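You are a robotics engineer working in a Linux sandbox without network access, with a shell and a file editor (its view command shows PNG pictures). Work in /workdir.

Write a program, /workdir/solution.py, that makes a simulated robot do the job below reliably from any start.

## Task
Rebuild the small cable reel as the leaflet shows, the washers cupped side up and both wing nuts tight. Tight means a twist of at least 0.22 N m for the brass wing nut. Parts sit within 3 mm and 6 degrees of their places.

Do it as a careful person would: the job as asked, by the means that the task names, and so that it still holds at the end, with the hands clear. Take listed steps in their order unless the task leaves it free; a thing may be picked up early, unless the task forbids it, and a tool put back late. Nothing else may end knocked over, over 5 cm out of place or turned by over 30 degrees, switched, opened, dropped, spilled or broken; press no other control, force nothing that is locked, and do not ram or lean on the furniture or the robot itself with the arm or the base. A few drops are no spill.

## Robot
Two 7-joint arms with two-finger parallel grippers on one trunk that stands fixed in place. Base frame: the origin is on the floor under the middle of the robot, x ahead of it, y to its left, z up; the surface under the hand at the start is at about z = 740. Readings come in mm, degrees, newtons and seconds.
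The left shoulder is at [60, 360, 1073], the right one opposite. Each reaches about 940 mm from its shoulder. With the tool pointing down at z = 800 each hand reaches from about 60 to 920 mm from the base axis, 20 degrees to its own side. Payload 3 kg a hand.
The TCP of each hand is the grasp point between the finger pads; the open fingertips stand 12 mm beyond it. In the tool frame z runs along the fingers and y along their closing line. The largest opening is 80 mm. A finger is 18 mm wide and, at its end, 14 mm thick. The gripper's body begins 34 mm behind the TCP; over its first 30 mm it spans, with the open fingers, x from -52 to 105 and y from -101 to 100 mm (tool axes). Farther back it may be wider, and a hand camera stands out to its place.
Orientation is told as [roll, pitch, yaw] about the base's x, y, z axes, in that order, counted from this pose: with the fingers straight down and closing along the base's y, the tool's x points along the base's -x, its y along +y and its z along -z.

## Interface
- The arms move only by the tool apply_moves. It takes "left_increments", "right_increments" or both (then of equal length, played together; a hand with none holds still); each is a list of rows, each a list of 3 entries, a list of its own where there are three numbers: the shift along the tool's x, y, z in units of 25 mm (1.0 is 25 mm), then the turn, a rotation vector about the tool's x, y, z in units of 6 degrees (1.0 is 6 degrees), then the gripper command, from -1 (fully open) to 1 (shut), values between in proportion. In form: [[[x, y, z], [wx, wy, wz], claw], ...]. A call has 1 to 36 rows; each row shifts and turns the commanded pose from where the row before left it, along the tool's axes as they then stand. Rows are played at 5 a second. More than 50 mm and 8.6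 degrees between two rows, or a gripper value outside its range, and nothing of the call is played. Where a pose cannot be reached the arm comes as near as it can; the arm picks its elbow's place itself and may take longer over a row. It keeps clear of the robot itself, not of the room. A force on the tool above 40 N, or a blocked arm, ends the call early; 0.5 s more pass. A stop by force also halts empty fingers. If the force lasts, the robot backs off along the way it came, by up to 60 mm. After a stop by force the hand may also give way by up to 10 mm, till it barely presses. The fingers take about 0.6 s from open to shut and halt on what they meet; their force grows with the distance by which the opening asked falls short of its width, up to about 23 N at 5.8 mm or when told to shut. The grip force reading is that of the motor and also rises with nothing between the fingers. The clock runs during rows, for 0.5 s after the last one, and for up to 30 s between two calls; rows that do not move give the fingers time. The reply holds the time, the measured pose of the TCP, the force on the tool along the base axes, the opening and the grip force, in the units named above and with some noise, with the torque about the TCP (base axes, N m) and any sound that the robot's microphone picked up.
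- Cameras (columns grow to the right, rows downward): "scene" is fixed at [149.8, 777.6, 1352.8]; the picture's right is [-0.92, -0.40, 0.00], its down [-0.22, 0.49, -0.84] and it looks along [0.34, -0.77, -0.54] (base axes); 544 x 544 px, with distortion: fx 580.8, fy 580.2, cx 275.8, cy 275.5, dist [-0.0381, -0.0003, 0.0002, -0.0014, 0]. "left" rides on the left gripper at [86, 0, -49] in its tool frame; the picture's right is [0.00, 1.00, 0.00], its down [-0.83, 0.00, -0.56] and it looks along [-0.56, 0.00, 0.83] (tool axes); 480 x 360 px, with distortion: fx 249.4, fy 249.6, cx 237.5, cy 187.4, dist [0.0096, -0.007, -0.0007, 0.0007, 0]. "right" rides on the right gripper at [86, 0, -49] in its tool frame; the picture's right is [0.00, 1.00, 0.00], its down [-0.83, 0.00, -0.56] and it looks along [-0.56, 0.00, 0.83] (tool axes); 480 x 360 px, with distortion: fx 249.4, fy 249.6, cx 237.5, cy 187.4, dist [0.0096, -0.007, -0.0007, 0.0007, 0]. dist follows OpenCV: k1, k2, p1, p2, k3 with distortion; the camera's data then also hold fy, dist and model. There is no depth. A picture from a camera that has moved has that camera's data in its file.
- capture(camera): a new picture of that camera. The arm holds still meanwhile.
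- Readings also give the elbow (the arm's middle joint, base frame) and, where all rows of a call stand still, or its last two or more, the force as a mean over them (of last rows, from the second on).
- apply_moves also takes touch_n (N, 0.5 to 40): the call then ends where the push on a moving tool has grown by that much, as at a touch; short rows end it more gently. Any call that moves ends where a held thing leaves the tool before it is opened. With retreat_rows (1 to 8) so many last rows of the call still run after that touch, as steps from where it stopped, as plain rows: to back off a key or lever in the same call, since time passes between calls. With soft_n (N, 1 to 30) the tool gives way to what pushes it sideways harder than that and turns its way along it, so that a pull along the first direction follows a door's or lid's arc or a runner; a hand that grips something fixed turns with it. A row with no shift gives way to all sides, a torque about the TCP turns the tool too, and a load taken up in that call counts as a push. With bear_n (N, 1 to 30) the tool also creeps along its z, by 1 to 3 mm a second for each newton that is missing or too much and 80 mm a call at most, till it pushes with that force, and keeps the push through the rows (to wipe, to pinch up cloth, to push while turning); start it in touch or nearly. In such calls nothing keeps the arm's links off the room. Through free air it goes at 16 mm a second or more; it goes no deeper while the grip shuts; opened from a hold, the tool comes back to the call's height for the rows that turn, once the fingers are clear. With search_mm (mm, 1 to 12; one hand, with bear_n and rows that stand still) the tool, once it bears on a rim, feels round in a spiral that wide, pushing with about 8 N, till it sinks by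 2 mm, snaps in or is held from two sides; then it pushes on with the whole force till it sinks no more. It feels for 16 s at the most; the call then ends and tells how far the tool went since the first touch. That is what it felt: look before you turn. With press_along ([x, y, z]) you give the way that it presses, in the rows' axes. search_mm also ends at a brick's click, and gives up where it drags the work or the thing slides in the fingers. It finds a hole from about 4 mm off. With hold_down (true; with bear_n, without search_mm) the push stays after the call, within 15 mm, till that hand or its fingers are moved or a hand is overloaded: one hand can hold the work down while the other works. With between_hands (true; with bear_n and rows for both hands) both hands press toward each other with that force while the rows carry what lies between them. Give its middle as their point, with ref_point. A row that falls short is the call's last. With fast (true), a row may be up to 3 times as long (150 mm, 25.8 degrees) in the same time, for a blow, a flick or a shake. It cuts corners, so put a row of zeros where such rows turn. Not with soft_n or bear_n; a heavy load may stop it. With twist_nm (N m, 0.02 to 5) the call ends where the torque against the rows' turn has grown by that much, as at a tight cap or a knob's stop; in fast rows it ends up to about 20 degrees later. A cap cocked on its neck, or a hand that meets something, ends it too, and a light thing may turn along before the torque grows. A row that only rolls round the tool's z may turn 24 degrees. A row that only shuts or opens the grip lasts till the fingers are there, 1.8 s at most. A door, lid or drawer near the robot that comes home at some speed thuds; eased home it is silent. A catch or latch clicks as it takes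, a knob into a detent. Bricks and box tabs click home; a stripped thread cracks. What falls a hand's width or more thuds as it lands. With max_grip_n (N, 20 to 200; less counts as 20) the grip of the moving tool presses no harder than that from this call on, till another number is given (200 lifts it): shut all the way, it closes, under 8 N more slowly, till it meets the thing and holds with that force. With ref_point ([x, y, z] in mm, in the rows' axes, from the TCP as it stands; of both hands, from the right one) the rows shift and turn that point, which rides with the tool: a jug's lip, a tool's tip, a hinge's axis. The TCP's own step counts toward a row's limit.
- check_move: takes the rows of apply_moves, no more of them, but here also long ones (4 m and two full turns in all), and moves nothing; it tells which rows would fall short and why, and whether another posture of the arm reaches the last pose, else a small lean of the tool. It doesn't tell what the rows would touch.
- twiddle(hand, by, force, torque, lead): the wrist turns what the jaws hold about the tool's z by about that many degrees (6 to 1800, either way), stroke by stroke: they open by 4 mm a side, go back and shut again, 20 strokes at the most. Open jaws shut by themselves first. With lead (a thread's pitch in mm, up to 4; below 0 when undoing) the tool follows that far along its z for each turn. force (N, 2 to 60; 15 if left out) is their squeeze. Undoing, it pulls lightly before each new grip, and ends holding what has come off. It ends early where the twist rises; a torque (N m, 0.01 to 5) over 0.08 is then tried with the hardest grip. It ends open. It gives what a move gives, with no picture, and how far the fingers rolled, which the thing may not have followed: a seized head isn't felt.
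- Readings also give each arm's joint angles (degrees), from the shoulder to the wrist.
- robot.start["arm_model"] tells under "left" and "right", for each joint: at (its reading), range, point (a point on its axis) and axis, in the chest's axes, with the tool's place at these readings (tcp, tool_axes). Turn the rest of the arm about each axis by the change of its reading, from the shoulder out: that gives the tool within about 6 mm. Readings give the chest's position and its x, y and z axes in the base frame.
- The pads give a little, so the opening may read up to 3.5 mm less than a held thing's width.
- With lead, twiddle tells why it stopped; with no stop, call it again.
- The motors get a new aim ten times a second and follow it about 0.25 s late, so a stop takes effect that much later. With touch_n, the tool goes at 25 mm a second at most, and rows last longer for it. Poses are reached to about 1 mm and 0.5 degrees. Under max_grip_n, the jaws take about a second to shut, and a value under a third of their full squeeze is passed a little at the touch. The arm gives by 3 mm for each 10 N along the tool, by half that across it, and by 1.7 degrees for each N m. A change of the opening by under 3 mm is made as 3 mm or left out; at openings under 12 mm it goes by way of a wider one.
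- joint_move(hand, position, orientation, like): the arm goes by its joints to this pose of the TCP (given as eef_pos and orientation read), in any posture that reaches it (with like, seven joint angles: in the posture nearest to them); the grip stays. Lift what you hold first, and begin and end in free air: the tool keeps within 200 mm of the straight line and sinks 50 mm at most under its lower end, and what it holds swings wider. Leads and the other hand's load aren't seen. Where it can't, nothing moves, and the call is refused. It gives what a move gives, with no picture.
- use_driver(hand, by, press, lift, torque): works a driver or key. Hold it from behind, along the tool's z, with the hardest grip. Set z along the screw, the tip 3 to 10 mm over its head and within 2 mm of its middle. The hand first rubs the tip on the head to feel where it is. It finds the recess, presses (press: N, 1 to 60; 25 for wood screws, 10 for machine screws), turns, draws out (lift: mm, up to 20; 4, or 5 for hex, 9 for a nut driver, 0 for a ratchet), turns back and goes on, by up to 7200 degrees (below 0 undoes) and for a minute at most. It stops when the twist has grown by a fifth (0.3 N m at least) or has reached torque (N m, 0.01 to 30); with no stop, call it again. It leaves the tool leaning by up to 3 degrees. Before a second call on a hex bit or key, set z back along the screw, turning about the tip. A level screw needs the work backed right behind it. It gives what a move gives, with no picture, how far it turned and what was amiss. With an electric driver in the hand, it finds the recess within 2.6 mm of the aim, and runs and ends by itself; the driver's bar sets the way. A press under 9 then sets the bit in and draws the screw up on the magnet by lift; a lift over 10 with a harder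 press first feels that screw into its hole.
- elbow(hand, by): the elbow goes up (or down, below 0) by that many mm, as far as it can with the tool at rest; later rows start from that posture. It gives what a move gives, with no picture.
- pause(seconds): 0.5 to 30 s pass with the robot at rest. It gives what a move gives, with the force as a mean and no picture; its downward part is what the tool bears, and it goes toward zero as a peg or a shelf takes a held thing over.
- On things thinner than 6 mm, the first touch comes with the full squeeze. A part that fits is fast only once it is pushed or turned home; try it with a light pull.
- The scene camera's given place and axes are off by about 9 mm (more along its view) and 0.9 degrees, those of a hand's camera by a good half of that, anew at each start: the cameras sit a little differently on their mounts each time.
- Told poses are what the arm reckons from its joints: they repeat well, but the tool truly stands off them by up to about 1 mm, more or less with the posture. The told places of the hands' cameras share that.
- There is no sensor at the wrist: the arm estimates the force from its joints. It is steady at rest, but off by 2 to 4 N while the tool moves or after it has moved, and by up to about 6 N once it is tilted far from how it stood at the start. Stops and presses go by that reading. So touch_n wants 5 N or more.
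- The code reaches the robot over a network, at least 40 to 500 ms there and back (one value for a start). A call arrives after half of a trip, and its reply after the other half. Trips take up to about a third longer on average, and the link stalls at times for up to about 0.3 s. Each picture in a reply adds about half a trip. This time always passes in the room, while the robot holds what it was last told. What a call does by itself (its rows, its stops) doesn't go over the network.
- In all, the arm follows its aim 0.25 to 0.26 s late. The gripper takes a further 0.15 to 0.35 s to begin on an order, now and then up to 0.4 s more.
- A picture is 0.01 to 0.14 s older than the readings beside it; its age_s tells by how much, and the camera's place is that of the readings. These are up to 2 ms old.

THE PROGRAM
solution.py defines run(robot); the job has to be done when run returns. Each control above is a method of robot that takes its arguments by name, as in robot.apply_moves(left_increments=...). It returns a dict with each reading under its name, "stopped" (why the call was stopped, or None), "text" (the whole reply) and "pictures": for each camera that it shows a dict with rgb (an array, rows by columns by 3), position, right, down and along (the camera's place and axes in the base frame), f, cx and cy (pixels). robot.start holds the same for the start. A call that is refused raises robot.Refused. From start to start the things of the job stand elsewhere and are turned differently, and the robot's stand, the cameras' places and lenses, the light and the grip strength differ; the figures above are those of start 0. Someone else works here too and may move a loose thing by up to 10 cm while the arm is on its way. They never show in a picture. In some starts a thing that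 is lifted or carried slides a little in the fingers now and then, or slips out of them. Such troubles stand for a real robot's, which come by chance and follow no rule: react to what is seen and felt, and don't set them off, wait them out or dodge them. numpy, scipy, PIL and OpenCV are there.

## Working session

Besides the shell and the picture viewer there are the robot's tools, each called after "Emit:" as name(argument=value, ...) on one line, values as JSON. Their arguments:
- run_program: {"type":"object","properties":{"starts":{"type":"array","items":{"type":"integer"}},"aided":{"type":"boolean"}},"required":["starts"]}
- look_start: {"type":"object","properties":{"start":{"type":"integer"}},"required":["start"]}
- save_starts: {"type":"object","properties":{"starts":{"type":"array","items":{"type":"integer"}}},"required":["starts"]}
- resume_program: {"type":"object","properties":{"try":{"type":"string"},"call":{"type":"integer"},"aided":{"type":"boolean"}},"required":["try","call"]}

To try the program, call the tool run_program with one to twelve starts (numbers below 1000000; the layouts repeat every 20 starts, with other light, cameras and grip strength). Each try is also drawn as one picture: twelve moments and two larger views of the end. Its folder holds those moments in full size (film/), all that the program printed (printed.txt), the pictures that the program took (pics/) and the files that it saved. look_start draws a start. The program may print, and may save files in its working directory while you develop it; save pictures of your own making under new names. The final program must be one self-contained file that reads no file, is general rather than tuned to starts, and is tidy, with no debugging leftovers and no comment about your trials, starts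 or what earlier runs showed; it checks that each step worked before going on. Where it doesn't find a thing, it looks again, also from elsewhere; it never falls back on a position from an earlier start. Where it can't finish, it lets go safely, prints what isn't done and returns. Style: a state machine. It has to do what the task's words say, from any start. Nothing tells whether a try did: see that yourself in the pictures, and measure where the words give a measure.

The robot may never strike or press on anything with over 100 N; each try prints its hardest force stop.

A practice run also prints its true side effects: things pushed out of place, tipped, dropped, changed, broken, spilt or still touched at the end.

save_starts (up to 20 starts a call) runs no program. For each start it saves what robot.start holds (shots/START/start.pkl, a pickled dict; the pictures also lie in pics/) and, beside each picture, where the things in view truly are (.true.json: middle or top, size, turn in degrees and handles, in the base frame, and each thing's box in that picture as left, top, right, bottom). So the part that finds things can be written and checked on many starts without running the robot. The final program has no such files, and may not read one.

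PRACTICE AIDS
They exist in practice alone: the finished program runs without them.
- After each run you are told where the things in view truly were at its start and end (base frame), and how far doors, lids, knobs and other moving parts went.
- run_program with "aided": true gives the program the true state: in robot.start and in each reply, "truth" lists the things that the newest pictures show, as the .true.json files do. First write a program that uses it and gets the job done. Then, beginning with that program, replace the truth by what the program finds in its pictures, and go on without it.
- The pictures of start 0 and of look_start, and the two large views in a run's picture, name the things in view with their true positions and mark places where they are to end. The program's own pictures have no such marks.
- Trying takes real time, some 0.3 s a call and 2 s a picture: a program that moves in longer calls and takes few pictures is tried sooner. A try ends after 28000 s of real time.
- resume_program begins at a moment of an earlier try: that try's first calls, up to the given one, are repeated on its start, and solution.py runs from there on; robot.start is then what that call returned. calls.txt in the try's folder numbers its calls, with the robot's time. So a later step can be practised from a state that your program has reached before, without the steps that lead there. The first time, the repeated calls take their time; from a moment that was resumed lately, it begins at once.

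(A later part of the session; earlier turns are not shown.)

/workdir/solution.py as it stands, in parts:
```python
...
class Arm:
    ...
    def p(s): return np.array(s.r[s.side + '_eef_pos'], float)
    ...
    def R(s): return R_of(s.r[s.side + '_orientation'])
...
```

View /workdir/m.png

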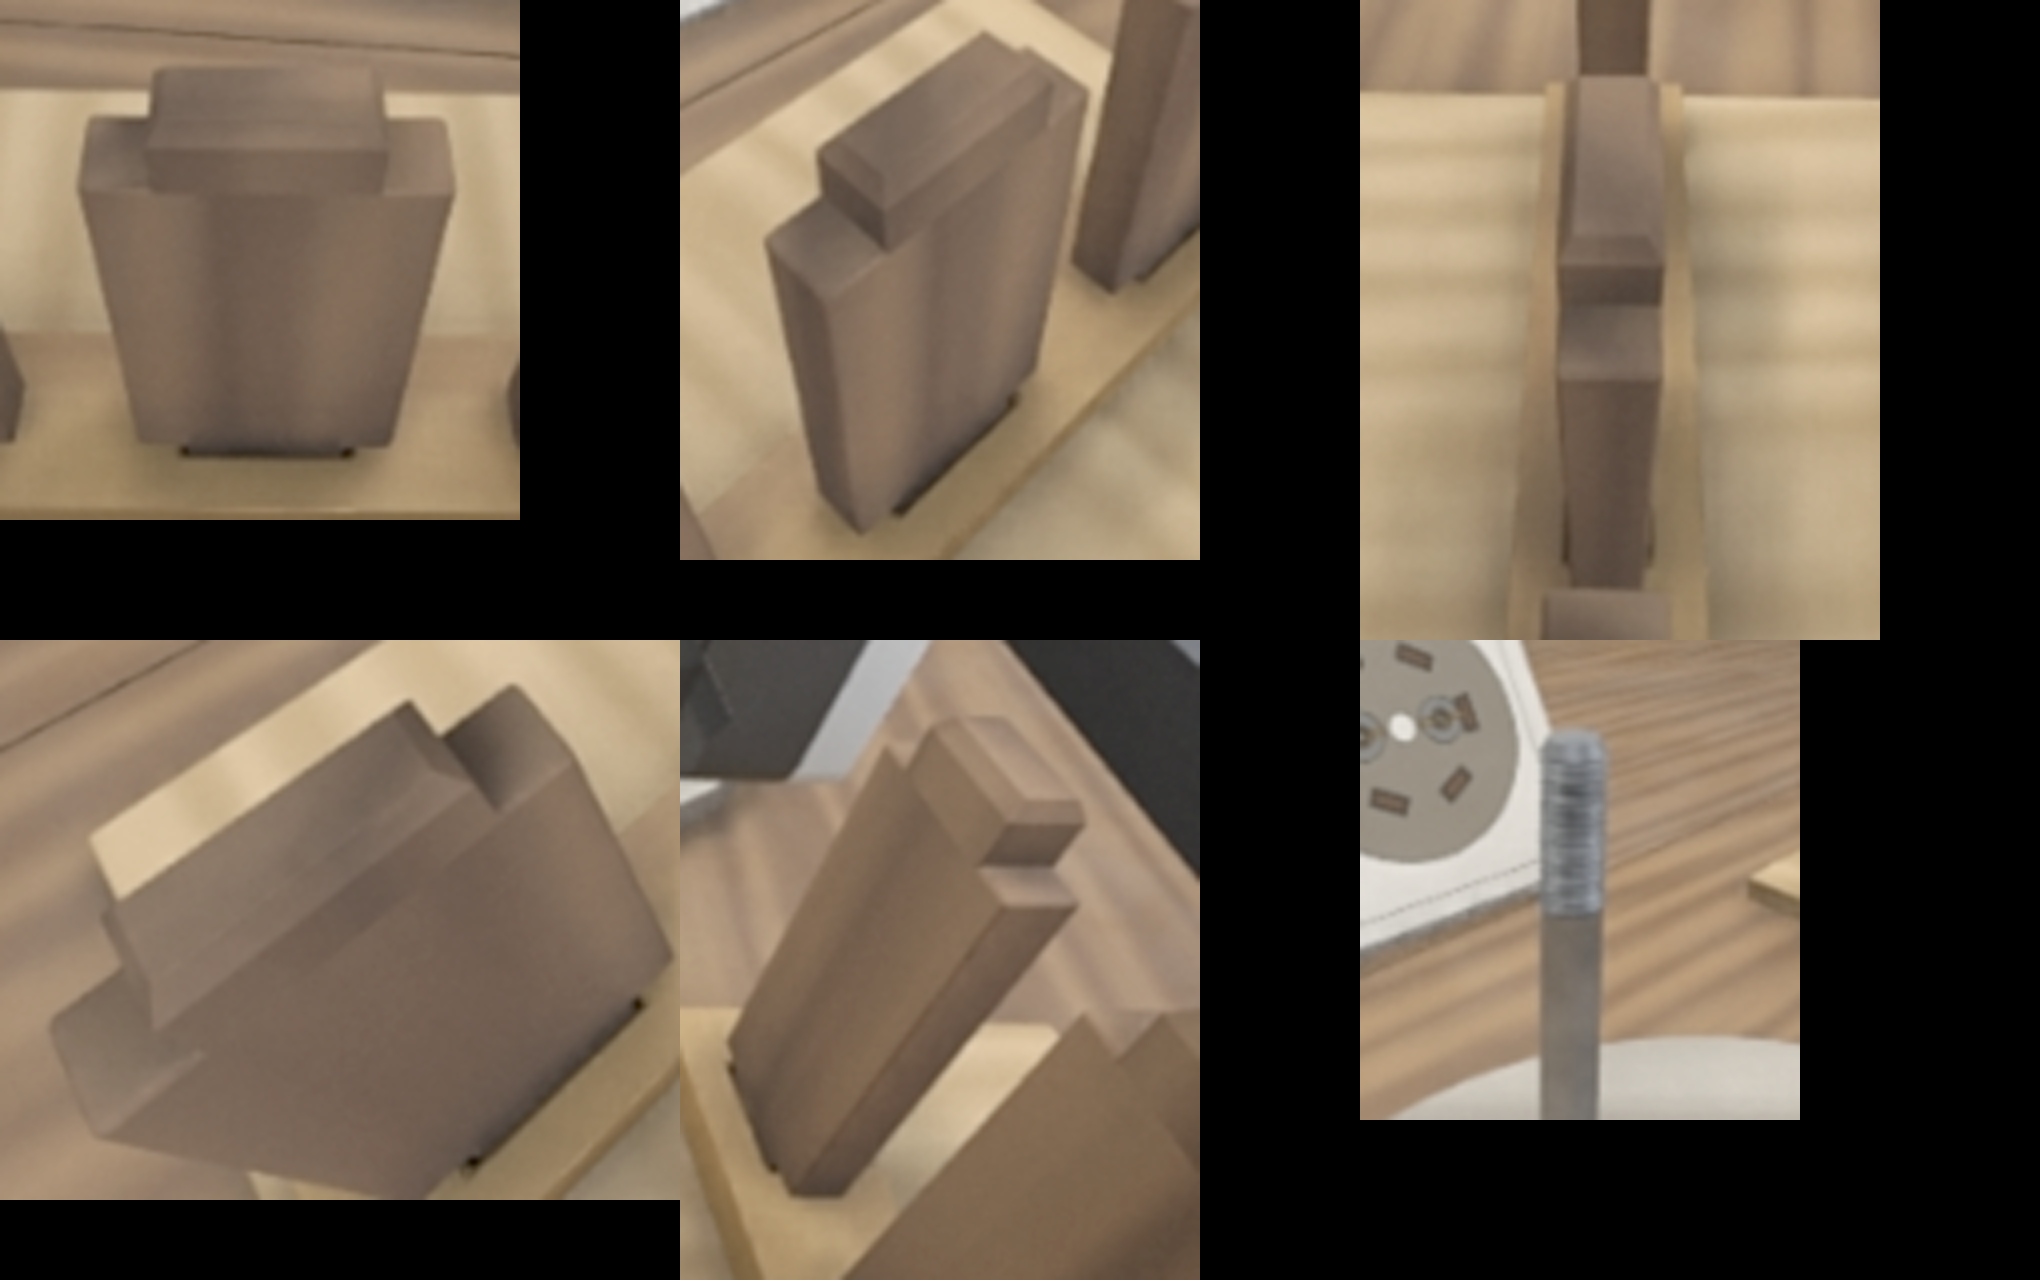

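```bash
mkdir -p /workdir/src; cd /workdir; cat > src/a_motion.py <<'E'
"""Rebuilds the small cable reel: six staves, top flange, two washers, two wing nuts."""
import math

import cv2
import numpy as np
from scipy.ndimage import map_coordinates
from scipy.optimize import least_squares
from scipy.spatial.transform import Rotation

UP = np.array([0.0, 0.0, 1.0])
TOOL_DOWN = np.diag([-1.0, 1.0, -1.0])
CAMERA_PLACE = np.array([86.0, 0.0, -49.0])
CAMERA_AXIS = np.array([-0.562, 0.0, 0.827])
CAMERA_SLANT = 34.2
SHOULDER = {"left": np.array([60.0, 360.0, 1073.0]), "right": np.array([60.0, -360.0, 1073.0])}
FINGERTIP = 12.0


class Trouble(Exception):
    """A step did not work out."""


def vec(*values):
    return np.array(values, float)


def norm(v):
    return float(np.linalg.norm(v))


def wrap(angle, period=360.0):
    return (angle + period / 2) % period - period / 2


def heading(v):
    return math.degrees(math.atan2(v[1], v[0]))


def toward(angle):
    return vec(math.cos(math.radians(angle)), math.sin(math.radians(angle)), 0.0)


def turn(roll=0.0, pitch=0.0, yaw=0.0):
    return Rotation.from_euler("xyz", [roll, pitch, yaw], degrees=True).as_matrix()


def spin(rotvec):
    return Rotation.from_rotvec(rotvec, degrees=True).as_matrix()


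def rotvec_of(matrix):
    return Rotation.from_matrix(matrix).as_rotvec(degrees=True)


def tool_axes(angles):
    return turn(*angles) @ TOOL_DOWN


def angles_of(axes, near_yaw):
    angles = Rotation.from_matrix(axes @ TOOL_DOWN).as_euler("xyz", degrees=True)
    angles[2] = near_yaw + wrap(angles[2] - near_yaw)
    return angles


def at_height(p, z):
    return vec(p[0], p[1], z)


class Link:
    """The robot and its newest readings."""

    def __init__(self, robot):
        self.robot = robot
        self.reading = dict(robot.start)
        self.stopped = None
        self.text = ""

    def call(self, name, **arguments):
        reply = getattr(self.robot, name)(**arguments)
        self.reading.update(reply)
        self.stopped, self.text = reply["stopped"], reply["text"]
        return reply


class Hand:
    """One arm. Keeps the commanded pose; its yaw counts on past a full turn, as the wrist does."""

    def __init__(self, link, side):
        self.link, self.side = link, side
        self.camera_fix = np.zeros(6)
        self.angles = np.zeros(3)
        self.claw = 1.0 - self.gap / 40.0
        self.angles[2] = self.wrist_yaw()
        self.sync()

    def read(self, name):
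        return np.array(self.link.reading[f"{self.side}_{name}"], float)

    @property
    def gap(self):
        return float(self.read("finger_gap"))

    @property
    def true_pos(self):
        return self.read("eef_pos")

    @property
    def true_axes(self):
        return tool_axes(self.read("orientation"))

    @property
    def axes(self):
        return tool_axes(self.angles)

    def bearing(self, p):
        return heading(np.asarray(p) - SHOULDER[self.side])

    def wrist_yaw(self):
        sign = 1 if self.side == "left" else -1
        return self.bearing(self.true_pos) + sign * self.read("joint angles")[6]

    def easy_yaw(self, p):
        """The yaw at which the wrist is in the middle of its range, with the tool at p."""
        return self.bearing(p) + (-45.0 if self.side == "left" else 45.0)

    def pick_yaw(self, p, yaw, period=180.0):
        middle = self.easy_yaw(p)
        return middle + wrap(yaw - middle, period)

    def sync(self):
        self.pos = self.true_pos
        self.angles = angles_of(self.true_axes, self.angles[2])

    def row_to(self, pos, angles):
        """The row that leads to this pose, which becomes the commanded one."""
        axes = self.axes
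        row = [list(axes.T @ (pos - self.pos) / 25.0), list(rotvec_of(axes.T @ tool_axes(angles)) / 6.0), self.claw]
        self.pos, self.angles = np.array(pos, float), np.array(angles, float)
        return row

    def rows_to(self, pos=None, angles=None, step=40.0, count=None):
        p0, a0 = self.pos, self.angles
        shift = np.zeros(3) if pos is None else np.asarray(pos, float) - p0
        swing = np.zeros(3) if angles is None else np.asarray(angles, float) - a0
        if count is None:
            count = max(1, math.ceil(norm(shift) / step), math.ceil(norm(swing) / 8.0))
        return [self.row_to(p0 + shift * k / count, a0 + swing * k / count) for k in range(1, count + 1)]

    def still(self, count=1):
        return [[[0.0, 0.0, 0.0], [0.0, 0.0, 0.0], self.claw] for _ in range(count)]

    def play(self, rows, **options):
        """Plays the rows; True if all of them ran and were reached."""
        for first in range(0, len(rows), 36):
            self.link.call("apply_moves", **{f"{self.side}_increments": rows[first:first + 36]}, **options)
            if self.link.stopped or "out of reach" in self.link.text:
                self.angles[2] = self.wrist_yaw()
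                self.sync()
                return False
        return True

    def move(self, *poses, step=40.0):
        """Goes through free air by way of these (position, angles) pairs."""
        rows = [row for pos, angles in poses for row in self.rows_to(pos, angles, step)]
        if not self.play(rows):
            raise Trouble(f"the {self.side} hand did not get through: {self.link.stopped or 'out of reach'}")

    def go(self, pos=None, angles=None, step=40.0):
        self.move((pos, angles), step=step)

    def open_to(self, gap):
        self.claw = float(np.clip(1.0 - gap / 40.0, -1.0, 1.0))
        self.play(self.still())

    def look(self):
        picture = self.link.call("capture", camera=self.side)["pictures"][self.side]
        return View(picture, self)


def viewpoint(target, distance, yaw, slant):
    """The tool pose whose camera sees the target from that far, slanting that much from straight down."""
    angles = vec(0.0, CAMERA_SLANT - slant, yaw)
    axes = tool_axes(angles)
    return np.asarray(target, float) - axes @ (distance * CAMERA_AXIS + CAMERA_PLACE), angles
E
cat > dev/hooks.py <<'E'

import pickle as _pk
_call = Link.call
_n = [0]
def _logged(self, name, **a):
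    r = _call(self, name, **a)
    _n[0] += 1
    if name == 'capture':
        pic = dict(r['pictures'][a['camera']])
        rd = {k: v for k, v in self.reading.items() if k not in ('pictures', 'arm_model', 'text')}
        _pk.dump({'pic': pic, 'reading': rd, 'side': a['camera']}, open(f'v{_n[0]:03d}.pkl', 'wb'))
        print(f'   #{_n[0]} capture {a["camera"]}')
    elif name != 'check_move':
        for s in ('left', 'right'):
            if f'{s}_increments' in a or a.get('hand') == s:
                g = lambda k: self.reading[f'{s}_{k}']
                opt = {k: v for k, v in a.items() if 'increments' not in k}
                print(f'   #{_n[0]} t{self.reading["clock"]} {name[:5]} {s[0]} n{len(a.get(s + "_increments", []))} p{g("eef_pos")} o{g("orientation")} F{g("ft_force")} T{g("torque")} g{g("finger_gap")}/{g("grasp_force")} j{[round(x) for x in g("joint angles")]} e{[round(x) for x in g("elbow")]}'.replace(', ', ','), opt or '')
        for l in r['text'].split('\n'):
            if not l.startswith(('left_', 'right_', 'clock', 'chest', 'left joints allow', 'right joints allow', 'truth')): print('      >>', l[:400])
    return r
Link.call = _logged
def truth(link, name):
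    return [t for t in link.reading['truth'] if name in t['name']]
E
cat > dev/e4.py <<'E'
class View:
    def __init__(s, *a): pass
def run(robot):
    link = Link(robot); L, R = Hand(link, 'left'), Hand(link, 'right')
    bf = vec(*truth(link, 'bolted')[0]['centre'][:2], 757); lf = vec(*truth(link, 'loose')[0]['centre'][:2], 796)
    sb = vec(*truth(link, 'stave board')[0]['centre'][:2], 800)
    fb = truth(link, 'flange board')[0]
    R.go(*viewpoint([550, -270, 740], 436, 0, 20)); R.look()
    L.go(*viewpoint([550, 170, 740], 436, 0, 20)); L.look()
    b = L.bearing(bf)
    for yaw, slant, d in ((b + 30, 15, 270), (b - 20, 42, 290), (b - 140, 22, 260)):
        L.go(*viewpoint(bf, d, yaw, slant)); L.look()
    L.go(*viewpoint(sb, 280, 0, 30)); L.look()
    L.go([450, 350, 1050], [0, 0, 0])
    b = R.bearing(lf)
    for yaw, slant, d in ((b - 30, 15, 240), (b + 30, 42, 260), (b + 140, 22, 230)):
        R.go(*viewpoint(lf, d, yaw, slant)); R.look()
    c = vec(*fb['centre'][:2], 750) + toward(fb['yaw'] + 90) * -70 + toward(fb['yaw']) * 30
    R.go(*viewpoint(c, 220, fb['yaw'] + 90, 15)); R.look()
    R.go(*viewpoint(c, 200, fb['yaw'] + 180, 25)); R.look()
E
cat src/a_motion.py dev/hooks.py dev/e4.py > solution.py
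```

```text
(no output)
```

Emit:
run_program(starts=[21,22,23,25,29,30,32,35,36,37,38,39], aided=true)

```text
start 21: the program ran to its end; ended at 39 s after 23 calls; force stops 0; side effects: none; picture: runs/005_start21/film.png
truly, at the start (base frame, mm): bolted reel flange middle [568.0, 23.0, 803.0], turned -95.0 degrees; reel stave middle [476.0, 373.0, 801.0], turned 12.0 degrees; reel stave middle [491.0, 307.0, 801.0], turned 12.0 degrees; reel stave middle [505.0, 240.0, 801.0], turned 12.0 degrees; reel stave middle [594.0, 398.0, 801.0], turned 12.0 degrees; reel stave middle [608.0, 332.0, 801.0], turned 12.0 degrees; reel stave middle [622.0, 265.0, 801.0], turned 12.0 degrees; loose reel flange middle [599.0, -234.0, 790.0], turned -82.0 degrees; cupped washer middle [432.0, -174.0, 761.0], turned -82.0 degrees; cupped washer middle [439.0, -225.0, 761.0], turned -82.0 degrees; brass wing nut middle [463.0, -297.0, 757.0], turned -34.0 degrees; brass wing nut middle [525.0, -340.0, 757.0], turned 143.0 degrees; flange board middle [554.0, -240.0, 762.0], turned -82.0 degrees; stave board middle [549.0, 319.0, 750.0], turned -78.0 degrees; leaflet middle [854.0, -38.0, 873.0], turned -91.0 degrees
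truly, at the end (base frame, mm): bolted reel flange middle [568.0, 23.0, 803.0], turned -95.0 degrees; reel stave middle [476.0, 373.0, 801.0], turned 12.0 degrees; reel stave middle [491.0, 307.0, 801.0], turned 12.0 degrees; reel stave middle [505.0, 240.0, 801.0], turned 12.0 degrees; reel stave middle [594.0, 398.0, 801.0], turned 12.0 degrees; reel stave middle [608.0, 332.0, 801.0], turned 12.0 degrees; reel stave middle [622.0, 265.0, 801.0], turned 12.0 degrees; loose reel flange middle [599.0, -234.0, 790.0], turned -82.0 degrees; cupped washer middle [432.0, -174.0, 761.0], turned -82.0 degrees; cupped washer middle [439.0, -225.0, 761.0], turned -82.0 degrees; brass wing nut middle [463.0, -297.0, 757.0], turned -34.0 degrees; brass wing nut middle [525.0, -340.0, 757.0], turned 143.0 degrees; flange board middle [554.0, -240.0, 762.0], turned -82.0 degrees; stave board middle [549.0, 319.0, 750.0], turned -78.0 degrees; leaflet middle [854.0, -38.0, 873.0], turned -91.0 degrees
   #1 t1.6 apply r n4 p[472.1,-270.5,1081.5] o[-0.1,13.9,0.0] F[1.1,0.2,-1.6] T[-0.37,0.04,-0.08] g79.9/0.0 j[8,-14,3,130,3,77,10] e[64,-355,1400] 
   #2 capture right
   #3 t3.7 apply l n5 p[472.2,169.6,1080.5] o[0.2,14.1,-0.2] F[-0.6,-0.7,-1.3] T[-0.02,-0.11,-0.08] g79.9/0.0 j[11,-9,11,125,7,77,19] e[88,338,1398] 
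   #4 capture left
   #5 t6.1 apply l n6 p[563.3,23.0,942.9] o[0.1,19.3,-3.5] F[-0.6,1.4,-0.7] T[-0.35,-0.08,-0.08] g79.9/0.1 j[18,28,15,97,2,72,28] e[262,270,1313] 
   #6 capture left
   #7 t9.0 apply l n8 p[507.1,105.5,935.5] o[0.0,-7.8,-53.6] F[1.2,0.8,0.0] T[0.07,-0.02,-0.01] g79.9/0.0 j[10,4,19,139,4,31,-28] e[152,316,1383] 
   #8 capture left
   #9 t13.3 apply l n16 p[591.1,24.8,932.1] o[0.0,12.4,-173.8] F[0.2,0.0,0.2] T[-0.1,0.03,-0.01] g79.9/0.0 j[8,22,27,116,-29,38,-120] e[240,299,1338] 
   #10 capture left
   #11 t18.9 apply l n22 p[491.0,318.6,987.8] o[0.1,4.1,0.1] F[-1.2,1.2,-1.5] T[-0.15,-0.22,-0.07] g79.9/0.1 j[-3,-11,9,143,2,52,4] e[80,349,1399] 
   #12 capture left
   #13 t20.9 apply l n3 p[449.7,349.4,1049.9] o[0.0,-0.2,-0.1] F[-2.0,0.2,-0.7] T[-0.1,-0.3,0.09] g79.9/0.1 j[-4,-27,6,149,3,58,-1] e[-8,347,1392] 
   #14 t22.7 apply r n5 p[601.6,-234.9,953.9] o[-0.2,19.3,-17.2] F[-0.3,-1.3,-1.3] T[-0.07,-0.17,0.03] g79.9/0.0 j[8,19,3,109,8,70,24] e[237,-332,1346] 
   #15 capture right
   #16 t25.8 apply r n9 p[539.1,-290.5,952.8] o[-0.2,-8.0,43.2] F[0.4,-1.7,-0.5] T[0.33,0.19,0.13] g79.9/0.0 j[5,-3,3,144,8,33,-42] e[125,-350,1393] 
   #17 capture right
   #18 t29.8 apply r n14 p[610.0,-240.3,943.2] o[0.1,12.1,153.5] F[-1.0,-0.6,-0.2] T[0.1,-0.21,0.04] g79.9/0.1 j[5,9,8,130,-17,32,-127] e[190,-337,1372] 
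   #19 capture right
   #20 t34.8 apply r n19 p[497.5,-278.7,888.3] o[-0.2,19.2,7.9] F[0.9,-1.8,-1.4] T[0.08,0.11,-0.06] g79.9/0.1 j[12,10,-2,134,1,56,2] e[192,-335,1371] 
   #21 capture right
   #22 t38.4 apply r n12 p[489.6,-287.1,869.3] o[0.1,9.2,98.3] F[0.6,-1.2,0.4] T[0.03,0.09,0.03] g79.9/0.1 j[9,4,2,149,-20,29,-70] e[163,-342,1382] 
   #23 capture right

start 22: the program ran to its end; ended at 34 s after 23 calls; force stops 0; side effects: none; picture: runs/005_start22/film.png
truly, at the start (base frame, mm): bolted reel flange middle [451.0, 83.0, 803.0], turned -68.0 degrees; reel stave middle [422.0, 444.0, 801.0], turned 7.0 degrees; reel stave middle [430.0, 377.0, 801.0], turned 7.0 degrees; reel stave middle [438.0, 309.0, 801.0], turned 7.0 degrees; reel stave middle [541.0, 459.0, 801.0], turned 7.0 degrees; reel stave middle [549.0, 391.0, 801.0], turned 7.0 degrees; reel stave middle [557.0, 324.0, 801.0], turned 7.0 degrees; loose reel flange middle [543.0, -191.0, 790.0], turned -88.0 degrees; cupped washer middle [382.0, -115.0, 761.0], turned -88.0 degrees; cupped washer middle [385.0, -167.0, 761.0], turned -88.0 degrees; brass wing nut middle [387.0, -223.0, 762.0], turned 2.0 degrees; brass wing nut middle [442.0, -306.0, 757.0], turned -26.0 degrees; leaflet middle [770.0, 56.0, 873.0], turned -88.0 degrees; flange board middle [498.0, -192.0, 762.0], turned -88.0 degrees; stave board middle [489.0, 384.0, 750.0], turned -83.0 degrees
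truly, at the end (base frame, mm): bolted reel flange middle [451.0, 83.0, 803.0], turned -68.0 degrees; reel stave middle [422.0, 444.0, 801.0], turned 7.0 degrees; reel stave middle [430.0, 377.0, 801.0], turned 7.0 degrees; reel stave middle [438.0, 309.0, 801.0], turned 7.0 degrees; reel stave middle [541.0, 459.0, 801.0], turned 7.0 degrees; reel stave middle [549.0, 391.0, 801.0], turned 7.0 degrees; reel stave middle [557.0, 324.0, 801.0], turned 7.0 degrees; loose reel flange middle [543.0, -191.0, 790.0], turned -88.0 degrees; cupped washer middle [382.0, -115.0, 761.0], turned -88.0 degrees; cupped washer middle [385.0, -167.0, 761.0], turned -88.0 degrees; brass wing nut middle [387.0, -223.0, 762.0], turned 2.0 degrees; brass wing nut middle [442.0, -306.0, 757.0], turned -26.0 degrees; flange board middle [498.0, -192.0, 762.0], turned -88.0 degrees; stave board middle [489.0, 384.0, 750.0], turned -83.0 degrees; leaflet middle [770.0, 56.0, 873.0], turned -88.0 degrees
   #1 t1.8 apply r n6 p[471.6,-270.1,1080.9] o[0.1,14.0,0.1] F[-1.1,0.0,0.9] T[-0.12,-0.14,0.04] g80.0/0.2 j[10,-14,1,130,3,77,10] e[64,-358,1400] 
   #2 capture right
   #3 t4.0 apply l n7 p[472.3,168.9,1080.5] o[0.1,14.3,-0.2] F[-0.3,-0.2,-0.3] T[-0.08,0.09,-0.19] g80.0/0.2 j[2,-9,20,125,8,77,18] e[86,331,1397] 
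   #4 capture left
   #5 t5.7 apply l n5 p[446.5,82.6,943.0] o[-0.1,19.2,-5.3] F[0.3,-0.2,-0.5] T[-0.02,0.11,0.08] g80.0/0.0 j[8,8,25,128,6,62,24] e[171,309,1376] 
   #6 capture left
   #7 t8.1 apply l n8 p[393.5,166.7,935.6] o[0.0,-8.0,-55.4] F[-0.6,-0.3,0.0] T[-0.07,-0.17,0.07] g80.0/0.0 j[16,-18,16,162,17,29,-39] e[35,343,1398] 
   #8 capture left
   #9 t12.0 apply l n16 p[474.8,84.7,932.3] o[-0.1,12.1,-175.5] F[-0.1,0.1,-1.4] T[-0.06,0.0,-0.04] g80.0/0.0 j[20,1,14,143,-17,27,-127] e[135,311,1387] 
   #10 capture left
   #11 t17.1 apply l n22 p[431.8,384.3,987.5] o[0.0,4.2,0.2] F[-0.2,-0.8,-0.1] T[0.09,-0.02,-0.09] g80.0/0.1 j[-10,-22,6,154,2,52,-6] e[21,345,1397] 
   #12 capture left
   #13 t18.3 apply l n2 p[450.6,349.7,1049.8] o[0.2,-0.1,0.0] F[0.2,0.9,0.0] T[-0.03,0.0,0.05] g80.0/0.0 j[-7,-27,8,149,4,58,-2] e[-7,340,1392] 
   #14 t19.9 apply r n5 p[545.7,-191.7,952.8] o[-0.3,19.5,-10.7] F[-1.1,0.2,1.8] T[-0.23,-0.11,0.09] g80.0/0.1 j[12,12,4,119,8,67,23] e[203,-322,1364] 
   #15 capture right
   #16 t22.5 apply r n9 p[488.8,-253.7,952.9] o[0.0,-7.9,49.5] F[-1.3,0.9,-1.6] T[-0.11,-0.09,0.03] g80.0/0.1 j[13,-10,0,151,9,32,-43] e[88,-353,1398] 
   #17 capture right
   #18 t26.1 apply r n14 p[554.3,-195.8,943.3] o[0.1,12.1,159.5] F[-2.9,-0.5,1.2] T[-0.01,-0.32,0.04] g80.0/0.0 j[17,3,2,138,-16,30,-127] e[154,-328,1384] 
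   #19 capture right
   #20 t30.8 apply r n20 p[436.9,-224.4,888.1] o[-0.1,19.2,1.8] F[-2.2,1.1,2.1] T[-0.24,-0.18,0.12] g80.0/0.0 j[18,3,0,143,6,53,11] e[155,-329,1384] 
   #21 capture right
   #22 t34.0 apply r n12 p[428.8,-232.2,869.7] o[-0.2,9.3,92.3] F[-0.7,0.8,0.1] T[-0.19,-0.01,0.0] g80.0/0.0 j[19,-2,2,156,-18,30,-56] e[129,-334,1391] 
   #23 capture right

start 23: the program ran to its end; ended at 42 s after 23 calls; force stops 0; side effects: none; picture: runs/005_start23/film.png
truly, at the start (base frame, mm): bolted reel flange middle [615.0, 16.0, 803.0], turned -177.0 degrees; reel stave middle [580.0, 351.0, 801.0], turned 13.0 degrees; reel stave middle [596.0, 285.0, 801.0], turned 13.0 degrees; reel stave middle [612.0, 219.0, 801.0], turned 13.0 degrees; reel stave middle [697.0, 379.0, 801.0], turned 13.0 degrees; reel stave middle [713.0, 313.0, 801.0], turned 13.0 degrees; reel stave middle [729.0, 247.0, 801.0], turned 13.0 degrees; loose reel flange middle [679.0, -261.0, 790.0], turned -90.0 degrees; cupped washer middle [522.0, -180.0, 761.0], turned -90.0 degrees; cupped washer middle [522.0, -232.0, 761.0], turned -90.0 degrees; brass wing nut middle [522.0, -288.0, 762.0], turned 0.0 degrees; brass wing nut middle [651.0, -377.0, 748.0], turned 158.0 degrees; flange board middle [634.0, -261.0, 762.0], turned -90.0 degrees; stave board middle [654.0, 299.0, 750.0], turned -77.0 degrees
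truly, at the end (base frame, mm): bolted reel flange middle [615.0, 16.0, 803.0], turned -177.0 degrees; reel stave middle [580.0, 351.0, 801.0], turned 13.0 degrees; reel stave middle [596.0, 285.0, 801.0], turned 13.0 degrees; reel stave middle [612.0, 219.0, 801.0], turned 13.0 degrees; reel stave middle [697.0, 379.0, 801.0], turned 13.0 degrees; reel stave middle [713.0, 313.0, 801.0], turned 13.0 degrees; reel stave middle [729.0, 247.0, 801.0], turned 13.0 degrees; loose reel flange middle [679.0, -261.0, 790.0], turned -90.0 degrees; cupped washer middle [522.0, -180.0, 761.0], turned -90.0 degrees; cupped washer middle [522.0, -232.0, 761.0], turned -90.0 degrees; brass wing nut middle [522.0, -288.0, 762.0], turned 0.0 degrees; brass wing nut middle [651.0, -377.0, 748.0], turned 158.0 degrees; flange board middle [634.0, -261.0, 762.0], turned -90.0 degrees; stave board middle [654.0, 299.0, 750.0], turned -77.0 degrees
   #1 t1.5 apply r n4 p[471.6,-270.3,1081.4] o[0.3,14.2,0.2] F[0.9,0.0,0.5] T[-0.1,0.21,-0.09] g79.9/0.1 j[10,-14,1,130,3,78,10] e[64,-358,1400] 
   #2 capture right
   #3 t3.5 apply l n3 p[472.1,169.3,1081.6] o[0.1,14.0,0.1] F[1.1,0.8,-0.6] T[-0.07,0.17,0.15] g79.9/0.1 j[12,-9,10,125,7,77,20] e[88,339,1398] 
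   #4 capture left
   #5 t6.3 apply l n7 p[610.1,15.8,942.6] o[-0.1,19.2,-1.7] F[0.1,0.3,1.2] T[-0.21,0.03,0.08] g79.9/0.1 j[19,36,13,84,2,77,29] e[291,259,1281] 
   #6 capture left
   #7 t9.6 apply l n8 p[552.2,96.9,936.4] o[0.1,-7.9,-51.8] F[1.2,-0.1,1.1] T[-0.12,0.24,0.09] g79.9/0.0 j[8,10,19,130,0,33,-24] e[187,314,1370] 
   #8 capture left
   #9 t14.2 apply l n16 p[638.8,19.4,932.5] o[0.1,12.1,-172.0] F[-0.3,0.3,0.5] T[-0.15,0.03,0.14] g79.9/0.0 j[5,30,29,105,-32,43,-119] e[274,300,1313] 
   #10 capture left
   #11 t20.0 apply l n22 p[596.1,298.7,987.7] o[-0.1,4.3,0.2] F[0.4,-0.7,1.1] T[-0.22,0.05,0.01] g79.9/0.0 j[1,6,6,123,0,55,7] e[176,350,1378] 
   #12 capture left
   #13 t23.1 apply l n5 p[451.6,348.7,1050.3] o[0.1,0.0,0.0] F[0.0,0.3,-0.1] T[-0.19,0.08,-0.04] g79.9/0.1 j[-1,-26,3,148,1,58,1] e[-5,355,1393] 
   #14 t25.5 apply r n7 p[682.0,-262.3,953.7] o[0.0,19.1,-20.7] F[-1.7,0.6,-0.3] T[-0.12,-0.1,-0.07] g79.9/0.0 j[7,31,-1,90,9,77,24] e[292,-332,1301] 
   #15 capture right
   #16 t28.7 apply r n9 p[614.6,-313.0,952.8] o[-0.2,-8.2,39.1] F[-0.2,-0.1,-0.4] T[0.01,0.01,0.0] g79.9/0.0 j[0,8,4,130,7,36,-40] e[184,-354,1375] 
   #17 capture right
   #18 t32.9 apply r n14 p[689.5,-267.9,943.2] o[0.2,12.1,149.3] F[-0.4,-1.8,0.1] T[0.24,-0.04,0.09] g79.9/0.0 j[-4,20,14,114,-20,39,-125] e[246,-352,1341] 
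   #19 capture right
   #20 t38.0 apply r n19 p[572.1,-291.6,888.1] o[-0.3,19.0,-0.4] F[1.5,0.3,-0.3] T[-0.09,0.15,0.0] g79.9/0.0 j[10,19,-3,119,3,61,5] e[241,-333,1344] 
   #21 capture right
   #22 t41.8 apply r n12 p[564.4,-299.0,869.3] o[-0.2,9.2,90.3] F[2.0,-1.2,0.5] T[0.02,0.1,-0.08] g79.9/0.0 j[4,14,4,135,-18,34,-67] e[213,-344,1361] 
   #23 capture right

start 25: the program ran to its end; ended at 35 s after 23 calls; force stops 0; side effects: none; picture: runs/005_start25/film.png
truly, at the start (base frame, mm): bolted reel flange middle [429.0, -28.0, 803.0], turned -24.0 degrees; reel stave middle [415.0, 357.0, 801.0], turned -7.0 degrees; reel stave middle [407.0, 289.0, 801.0], turned -7.0 degrees; reel stave middle [399.0, 222.0, 801.0], turned -7.0 degrees; reel stave middle [534.0, 343.0, 801.0], turned -7.0 degrees; reel stave middle [526.0, 276.0, 801.0], turned -7.0 degrees; reel stave middle [518.0, 208.0, 801.0], turned -7.0 degrees; loose reel flange middle [482.0, -335.0, 790.0], turned -104.0 degrees; cupped washer middle [348.0, -218.0, 761.0], turned -104.0 degrees; cupped washer middle [336.0, -269.0, 761.0], turned -104.0 degrees; brass wing nut middle [369.0, -395.0, 757.0], turned -129.0 degrees; brass wing nut middle [360.0, -326.0, 757.0], turned -180.0 degrees; leaflet middle [745.0, -95.0, 873.0], turned -93.0 degrees; stave board middle [467.0, 282.0, 750.0], turned -97.0 degrees; flange board middle [438.0, -324.0, 762.0], turned -104.0 degrees
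truly, at the end (base frame, mm): bolted reel flange middle [429.0, -28.0, 803.0], turned -24.0 degrees; reel stave middle [415.0, 357.0, 801.0], turned -7.0 degrees; reel stave middle [407.0, 289.0, 801.0], turned -7.0 degrees; reel stave middle [399.0, 222.0, 801.0], turned -7.0 degrees; reel stave middle [534.0, 343.0, 801.0], turned -7.0 degrees; reel stave middle [526.0, 276.0, 801.0], turned -7.0 degrees; reel stave middle [518.0, 208.0, 801.0], turned -7.0 degrees; loose reel flange middle [482.0, -335.0, 790.0], turned -104.0 degrees; cupped washer middle [348.0, -218.0, 761.0], turned -104.0 degrees; cupped washer middle [336.0, -269.0, 761.0], turned -104.0 degrees; brass wing nut middle [369.0, -395.0, 757.0], turned -129.0 degrees; brass wing nut middle [360.0, -326.0, 757.0], turned -180.0 degrees; flange board middle [438.0, -324.0, 762.0], turned -104.0 degrees; stave board middle [467.0, 282.0, 750.0], turned -97.0 degrees
   #1 t1.4 apply r n4 p[471.6,-270.0,1080.7] o[0.1,14.0,0.1] F[0.7,-0.2,1.6] T[0.09,0.2,-0.12] g80.0/0.0 j[8,-14,3,130,4,77,10] e[63,-355,1400] 
   #2 capture right
   #3 t3.1 apply l n4 p[471.7,169.8,1080.8] o[0.0,14.1,0.2] F[1.6,-1.0,0.4] T[0.16,0.18,-0.03] g80.0/0.0 j[13,-9,9,125,7,77,20] e[88,340,1398] 
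   #4 capture left
   #5 t5.3 apply l n7 p[424.8,-26.7,943.0] o[0.1,19.3,-16.6] F[1.0,0.3,1.5] T[-0.07,0.09,0.15] g80.0/0.0 j[25,16,20,116,4,66,26] e[197,265,1354] 
   #6 capture left
   #7 t7.9 apply l n8 p[388.2,66.5,935.4] o[0.1,-8.0,-66.4] F[0.7,-1.5,2.1] T[0.03,-0.13,0.0] g80.0/0.1 j[24,-8,18,152,12,28,-34] e[80,323,1397] 
   #8 capture left
   #9 t12.0 apply l n16 p[451.9,-30.8,932.3] o[0.0,12.2,173.6] F[-0.6,-0.6,0.4] T[-0.09,-0.13,0.0] g80.0/0.1 j[25,10,21,132,-22,31,-123] e[166,279,1371] 
   #10 capture left
   #11 t17.6 apply l n24 p[408.6,281.9,987.1] o[-0.1,4.4,0.2] F[1.5,-2.8,0.9] T[0.12,0.05,0.0] g80.0/0.1 j[4,-25,9,156,6,53,8] e[1,351,1394] 
   #12 capture left
   #13 t19.1 apply l n3 p[450.2,350.0,1050.6] o[-0.1,0.2,-0.3] F[0.8,-1.3,2.6] T[0.0,0.1,-0.09] g80.0/0.2 j[-1,-26,3,148,2,58,0] e[-6,355,1393] 
   #14 t20.5 apply r n4 p[484.4,-336.7,953.1] o[0.3,19.3,-26.7] F[-0.4,0.8,1.1] T[0.03,0.1,-0.1] g80.0/0.0 j[2,-2,-2,137,10,62,21] e[133,-361,1391] 
   #15 capture right
   #16 t23.2 apply r n9 p[413.5,-380.1,952.2] o[-0.2,-7.7,33.7] F[-0.2,0.3,0.4] T[0.16,-0.03,0.06] g80.0/0.0 j[6,-26,-13,166,-2,33,-38] e[-5,-386,1392] 
   #17 capture right
   #18 t27.0 apply r n14 p[491.6,-342.8,943.3] o[0.3,12.2,143.7] F[-0.2,-1.0,0.4] T[0.07,0.04,0.13] g80.0/0.1 j[21,-11,-19,154,-24,29,-121] e[85,-379,1398] 
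   #19 capture right
   #20 t31.9 apply r n20 p[370.1,-338.5,888.1] o[-0.3,19.3,-14.3] F[0.6,0.4,1.2] T[0.12,0.17,0.03] g80.0/0.0 j[9,-10,-8,159,5,50,12] e[85,-367,1399] 
   #21 capture right
   #22 t35.1 apply r n12 p[360.9,-343.5,869.8] o[-0.2,9.2,76.3] F[-0.9,-1.2,1.6] T[0.17,0.08,0.04] g80.0/0.0 j[13,-16,-10,171,-24,29,-51] e[57,-375,1399] 
   #23 capture right

start 29: the program ran to its end; ended at 33 s after 23 calls; force stops 0; side effects: none; picture: runs/005_start29/film.png
truly, at the start (base frame, mm): bolted reel flange middle [430.0, 15.0, 803.0], turned 177.0 degrees; reel stave middle [384.0, 395.0, 801.0], turned -7.0 degrees; reel stave middle [376.0, 327.0, 801.0], turned -7.0 degrees; reel stave middle [368.0, 260.0, 801.0], turned -7.0 degrees; reel stave middle [504.0, 381.0, 801.0], turned -7.0 degrees; reel stave middle [495.0, 313.0, 801.0], turned -7.0 degrees; reel stave middle [487.0, 246.0, 801.0], turned -7.0 degrees; loose reel flange middle [469.0, -263.0, 790.0], turned -79.0 degrees; cupped washer middle [300.0, -212.0, 761.0], turned -79.0 degrees; cupped washer middle [310.0, -263.0, 761.0], turned -79.0 degrees; brass wing nut middle [331.0, -352.0, 757.0], turned -70.0 degrees; brass wing nut middle [395.0, -373.0, 757.0], turned -55.0 degrees; flange board middle [425.0, -272.0, 762.0], turned -79.0 degrees; stave board middle [436.0, 320.0, 750.0], turned -97.0 degrees; leaflet middle [738.0, 150.0, 873.0], turned -95.0 degrees
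truly, at the end (base frame, mm): bolted reel flange middle [430.0, 15.0, 803.0], turned 177.0 degrees; reel stave middle [384.0, 395.0, 801.0], turned -7.0 degrees; reel stave middle [376.0, 327.0, 801.0], turned -7.0 degrees; reel stave middle [368.0, 260.0, 801.0], turned -7.0 degrees; reel stave middle [504.0, 381.0, 801.0], turned -7.0 degrees; reel stave middle [495.0, 313.0, 801.0], turned -7.0 degrees; reel stave middle [487.0, 246.0, 801.0], turned -7.0 degrees; loose reel flange middle [469.0, -263.0, 790.0], turned -79.0 degrees; cupped washer middle [300.0, -212.0, 761.0], turned -79.0 degrees; cupped washer middle [310.0, -263.0, 761.0], turned -79.0 degrees; brass wing nut middle [331.0, -352.0, 757.0], turned -70.0 degrees; brass wing nut middle [395.0, -373.0, 757.0], turned -55.0 degrees; flange board middle [425.0, -272.0, 762.0], turned -79.0 degrees; stave board middle [436.0, 320.0, 750.0], turned -97.0 degrees; leaflet middle [738.0, 150.0, 873.0], turned -95.0 degrees
   #1 t1.6 apply r n5 p[472.6,-269.8,1081.5] o[0.0,13.8,0.1] F[-1.0,1.0,0.5] T[-0.12,-0.01,0.07] g80.0/0.0 j[12,-14,-1,130,2,77,10] e[64,-361,1400] 
   #2 capture right
   #3 t3.0 apply l n3 p[471.8,169.2,1080.8] o[0.2,13.9,-0.1] F[-0.8,2.2,-0.4] T[-0.21,0.09,0.13] g80.0/0.1 j[9,-9,13,125,7,77,19] e[87,337,1398] 
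   #4 capture left
   #5 t5.0 apply l n6 p[425.1,15.8,943.4] o[0.2,19.1,-12.8] F[-0.1,1.1,-0.5] T[-0.09,0.12,0.12] g80.0/0.0 j[19,12,22,122,5,64,26] e[182,285,1367] 
   #6 capture left
   #7 t7.3 apply l n8 p[383.5,105.8,935.6] o[0.0,-7.8,-63.1] F[2.0,-0.3,-0.3] T[0.16,0.2,0.03] g80.0/0.0 j[23,-13,16,158,14,28,-36] e[58,336,1399] 
   #8 capture left
   #9 t11.3 apply l n16 p[453.0,14.2,931.4] o[0.0,12.4,176.7] F[-0.3,1.7,1.1] T[-0.37,0.29,-0.09] g80.0/0.1 j[25,5,17,138,-20,28,-125] e[147,293,1381] 
   #10 capture left
   #11 t16.7 apply l n23 p[377.8,319.5,987.2] o[-0.2,4.1,-0.2] F[0.0,-1.5,-0.2] T[0.22,-0.04,-0.06] g80.0/0.1 j[-1,-33,8,162,6,54,2] e[-42,346,1383] 
   #12 capture left
   #13 t18.0 apply l n3 p[450.4,349.9,1050.3] o[0.1,-0.1,-0.3] F[-0.4,0.4,-1.2] T[-0.13,-0.01,-0.05] g80.0/0.1 j[-4,-26,6,149,3,58,-1] e[-7,347,1392] 
   #14 t19.4 apply r n4 p[471.8,-263.9,953.3] o[-0.2,19.2,-16.8] F[-0.6,1.0,-0.4] T[-0.11,-0.16,0.01] g80.0/0.0 j[11,-2,-1,137,9,62,21] e[131,-348,1392] 
   #15 capture right
   #16 t22.0 apply r n9 p[409.1,-319.1,952.0] o[0.0,-7.9,43.6] F[0.2,1.5,0.1] T[-0.17,0.0,0.1] g80.0/0.0 j[16,-27,-12,167,-1,33,-38] e[-2,-396,1392] 
   #17 capture right
   #18 t25.7 apply r n14 p[480.4,-268.7,944.0] o[0.0,12.1,153.4] F[-0.7,0.8,-0.4] T[-0.16,-0.02,0.09] g80.0/0.0 j[31,-11,-19,155,-24,29,-121] e[86,-375,1398] 
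   #19 capture right
   #20 t30.0 apply r n18 p[370.8,-313.9,888.3] o[0.0,19.2,10.7] F[-0.1,1.9,-0.4] T[-0.09,-0.03,0.19] g80.0/0.0 j[16,-10,-8,158,-2,50,0] e[90,-363,1398] 
   #21 capture right
   #22 t33.2 apply r n12 p[364.1,-322.3,869.2] o[0.0,9.3,101.4] F[-0.5,2.1,1.0] T[-0.17,0.13,0.18] g80.0/0.1 j[22,-16,-17,172,-33,26,-66] e[61,-385,1399] 
   #23 capture right

start 30: the program crashed; ended at 8 s after 5 calls; force stops 0; side effects: none; picture: runs/005_start30/film.png
truly, at the start (base frame, mm): bolted reel flange middle [745.0, 25.0, 803.0], turned -67.0 degrees; reel stave middle [659.0, 376.0, 801.0], turned 14.0 degrees; reel stave middle [676.0, 310.0, 801.0], turned 14.0 degrees; reel stave middle [692.0, 244.0, 801.0], turned 14.0 degrees; reel stave middle [776.0, 405.0, 801.0], turned 14.0 degrees; reel stave middle [792.0, 339.0, 801.0], turned 14.0 degrees; reel stave middle [808.0, 273.0, 801.0], turned 14.0 degrees; loose reel flange middle [777.0, -260.0, 790.0], turned -90.0 degrees; cupped washer middle [620.0, -178.0, 761.0], turned -90.0 degrees; cupped washer middle [620.0, -230.0, 761.0], turned -90.0 degrees; brass wing nut middle [711.0, -376.0, 748.0], turned -149.0 degrees; brass wing nut middle [654.0, -353.0, 757.0], turned 107.0 degrees; flange board middle [732.0, -260.0, 762.0], turned -90.0 degrees; stave board middle [734.0, 324.0, 750.0], turned -76.0 degrees
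truly, at the end (base frame, mm): bolted reel flange middle [745.0, 25.0, 803.0], turned -67.0 degrees; reel stave middle [659.0, 376.0, 801.0], turned 14.0 degrees; reel stave middle [676.0, 310.0, 801.0], turned 14.0 degrees; reel stave middle [692.0, 244.0, 801.0], turned 14.0 degrees; reel stave middle [776.0, 405.0, 801.0], turned 14.0 degrees; reel stave middle [792.0, 339.0, 801.0], turned 14.0 degrees; reel stave middle [808.0, 273.0, 801.0], turned 14.0 degrees; loose reel flange middle [777.0, -260.0, 790.0], turned -90.0 degrees; cupped washer middle [620.0, -178.0, 761.0], turned -90.0 degrees; cupped washer middle [620.0, -230.0, 761.0], turned -90.0 degrees; brass wing nut middle [711.0, -376.0, 748.0], turned -149.0 degrees; brass wing nut middle [654.0, -353.0, 757.0], turned 107.0 degrees; leaflet middle [1043.0, 67.0, 873.0], turned -84.0 degrees; stave board middle [734.0, 324.0, 750.0], turned -76.0 degrees; flange board middle [732.0, -260.0, 762.0], turned -90.0 degrees
   #1 t1.7 apply r n5 p[471.1,-270.4,1080.8] o[0.2,14.0,0.0] F[0.3,-1.0,1.0] T[0.17,0.03,0.08] g79.9/0.0 j[10,-14,1,130,3,77,10] e[63,-358,1400] 
   #2 capture right
   #3 t4.5 apply l n4 p[472.7,171.2,1080.9] o[-0.2,14.1,-0.2] F[-0.2,-0.9,-0.9] T[0.11,-0.01,0.0] g79.9/0.1 j[9,-9,13,125,7,77,19] e[87,337,1398] 
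   #4 capture left
   #5 t7.8 apply l n9 p[723.1,35.0,952.1] o[0.0,18.8,3.7] F[-1.1,-1.3,-0.3] T[0.07,-0.28,-0.12] g79.9/0.1 j[20,68,11,27,-1,102,30] e[357,232,1118] 
      >> left hand out of reach, approached as far as the arm can: row 9 (row 9: the arm is stretched; short by 22.0 mm and 0.0 degrees)
Traceback (most recent call last):
  File "solution.py", line 220, in run
    L.go(*viewpoint(bf, d, yaw, slant)); L.look()
    ~~~~^^^^^^^^^^^^^^^^^^^^^^^^^^^^^^^
  File "solution.py", line 169, in go
    self.move((pos, angles), step=step)
    ~~~~~~~~~^^^^^^^^^^^^^^^^^^^^^^^^^^
  File "solution.py", line 166, in move
    raise Trouble(f"the {self.side} hand did not get through: {self.link.stopped or 'out of reach'}")
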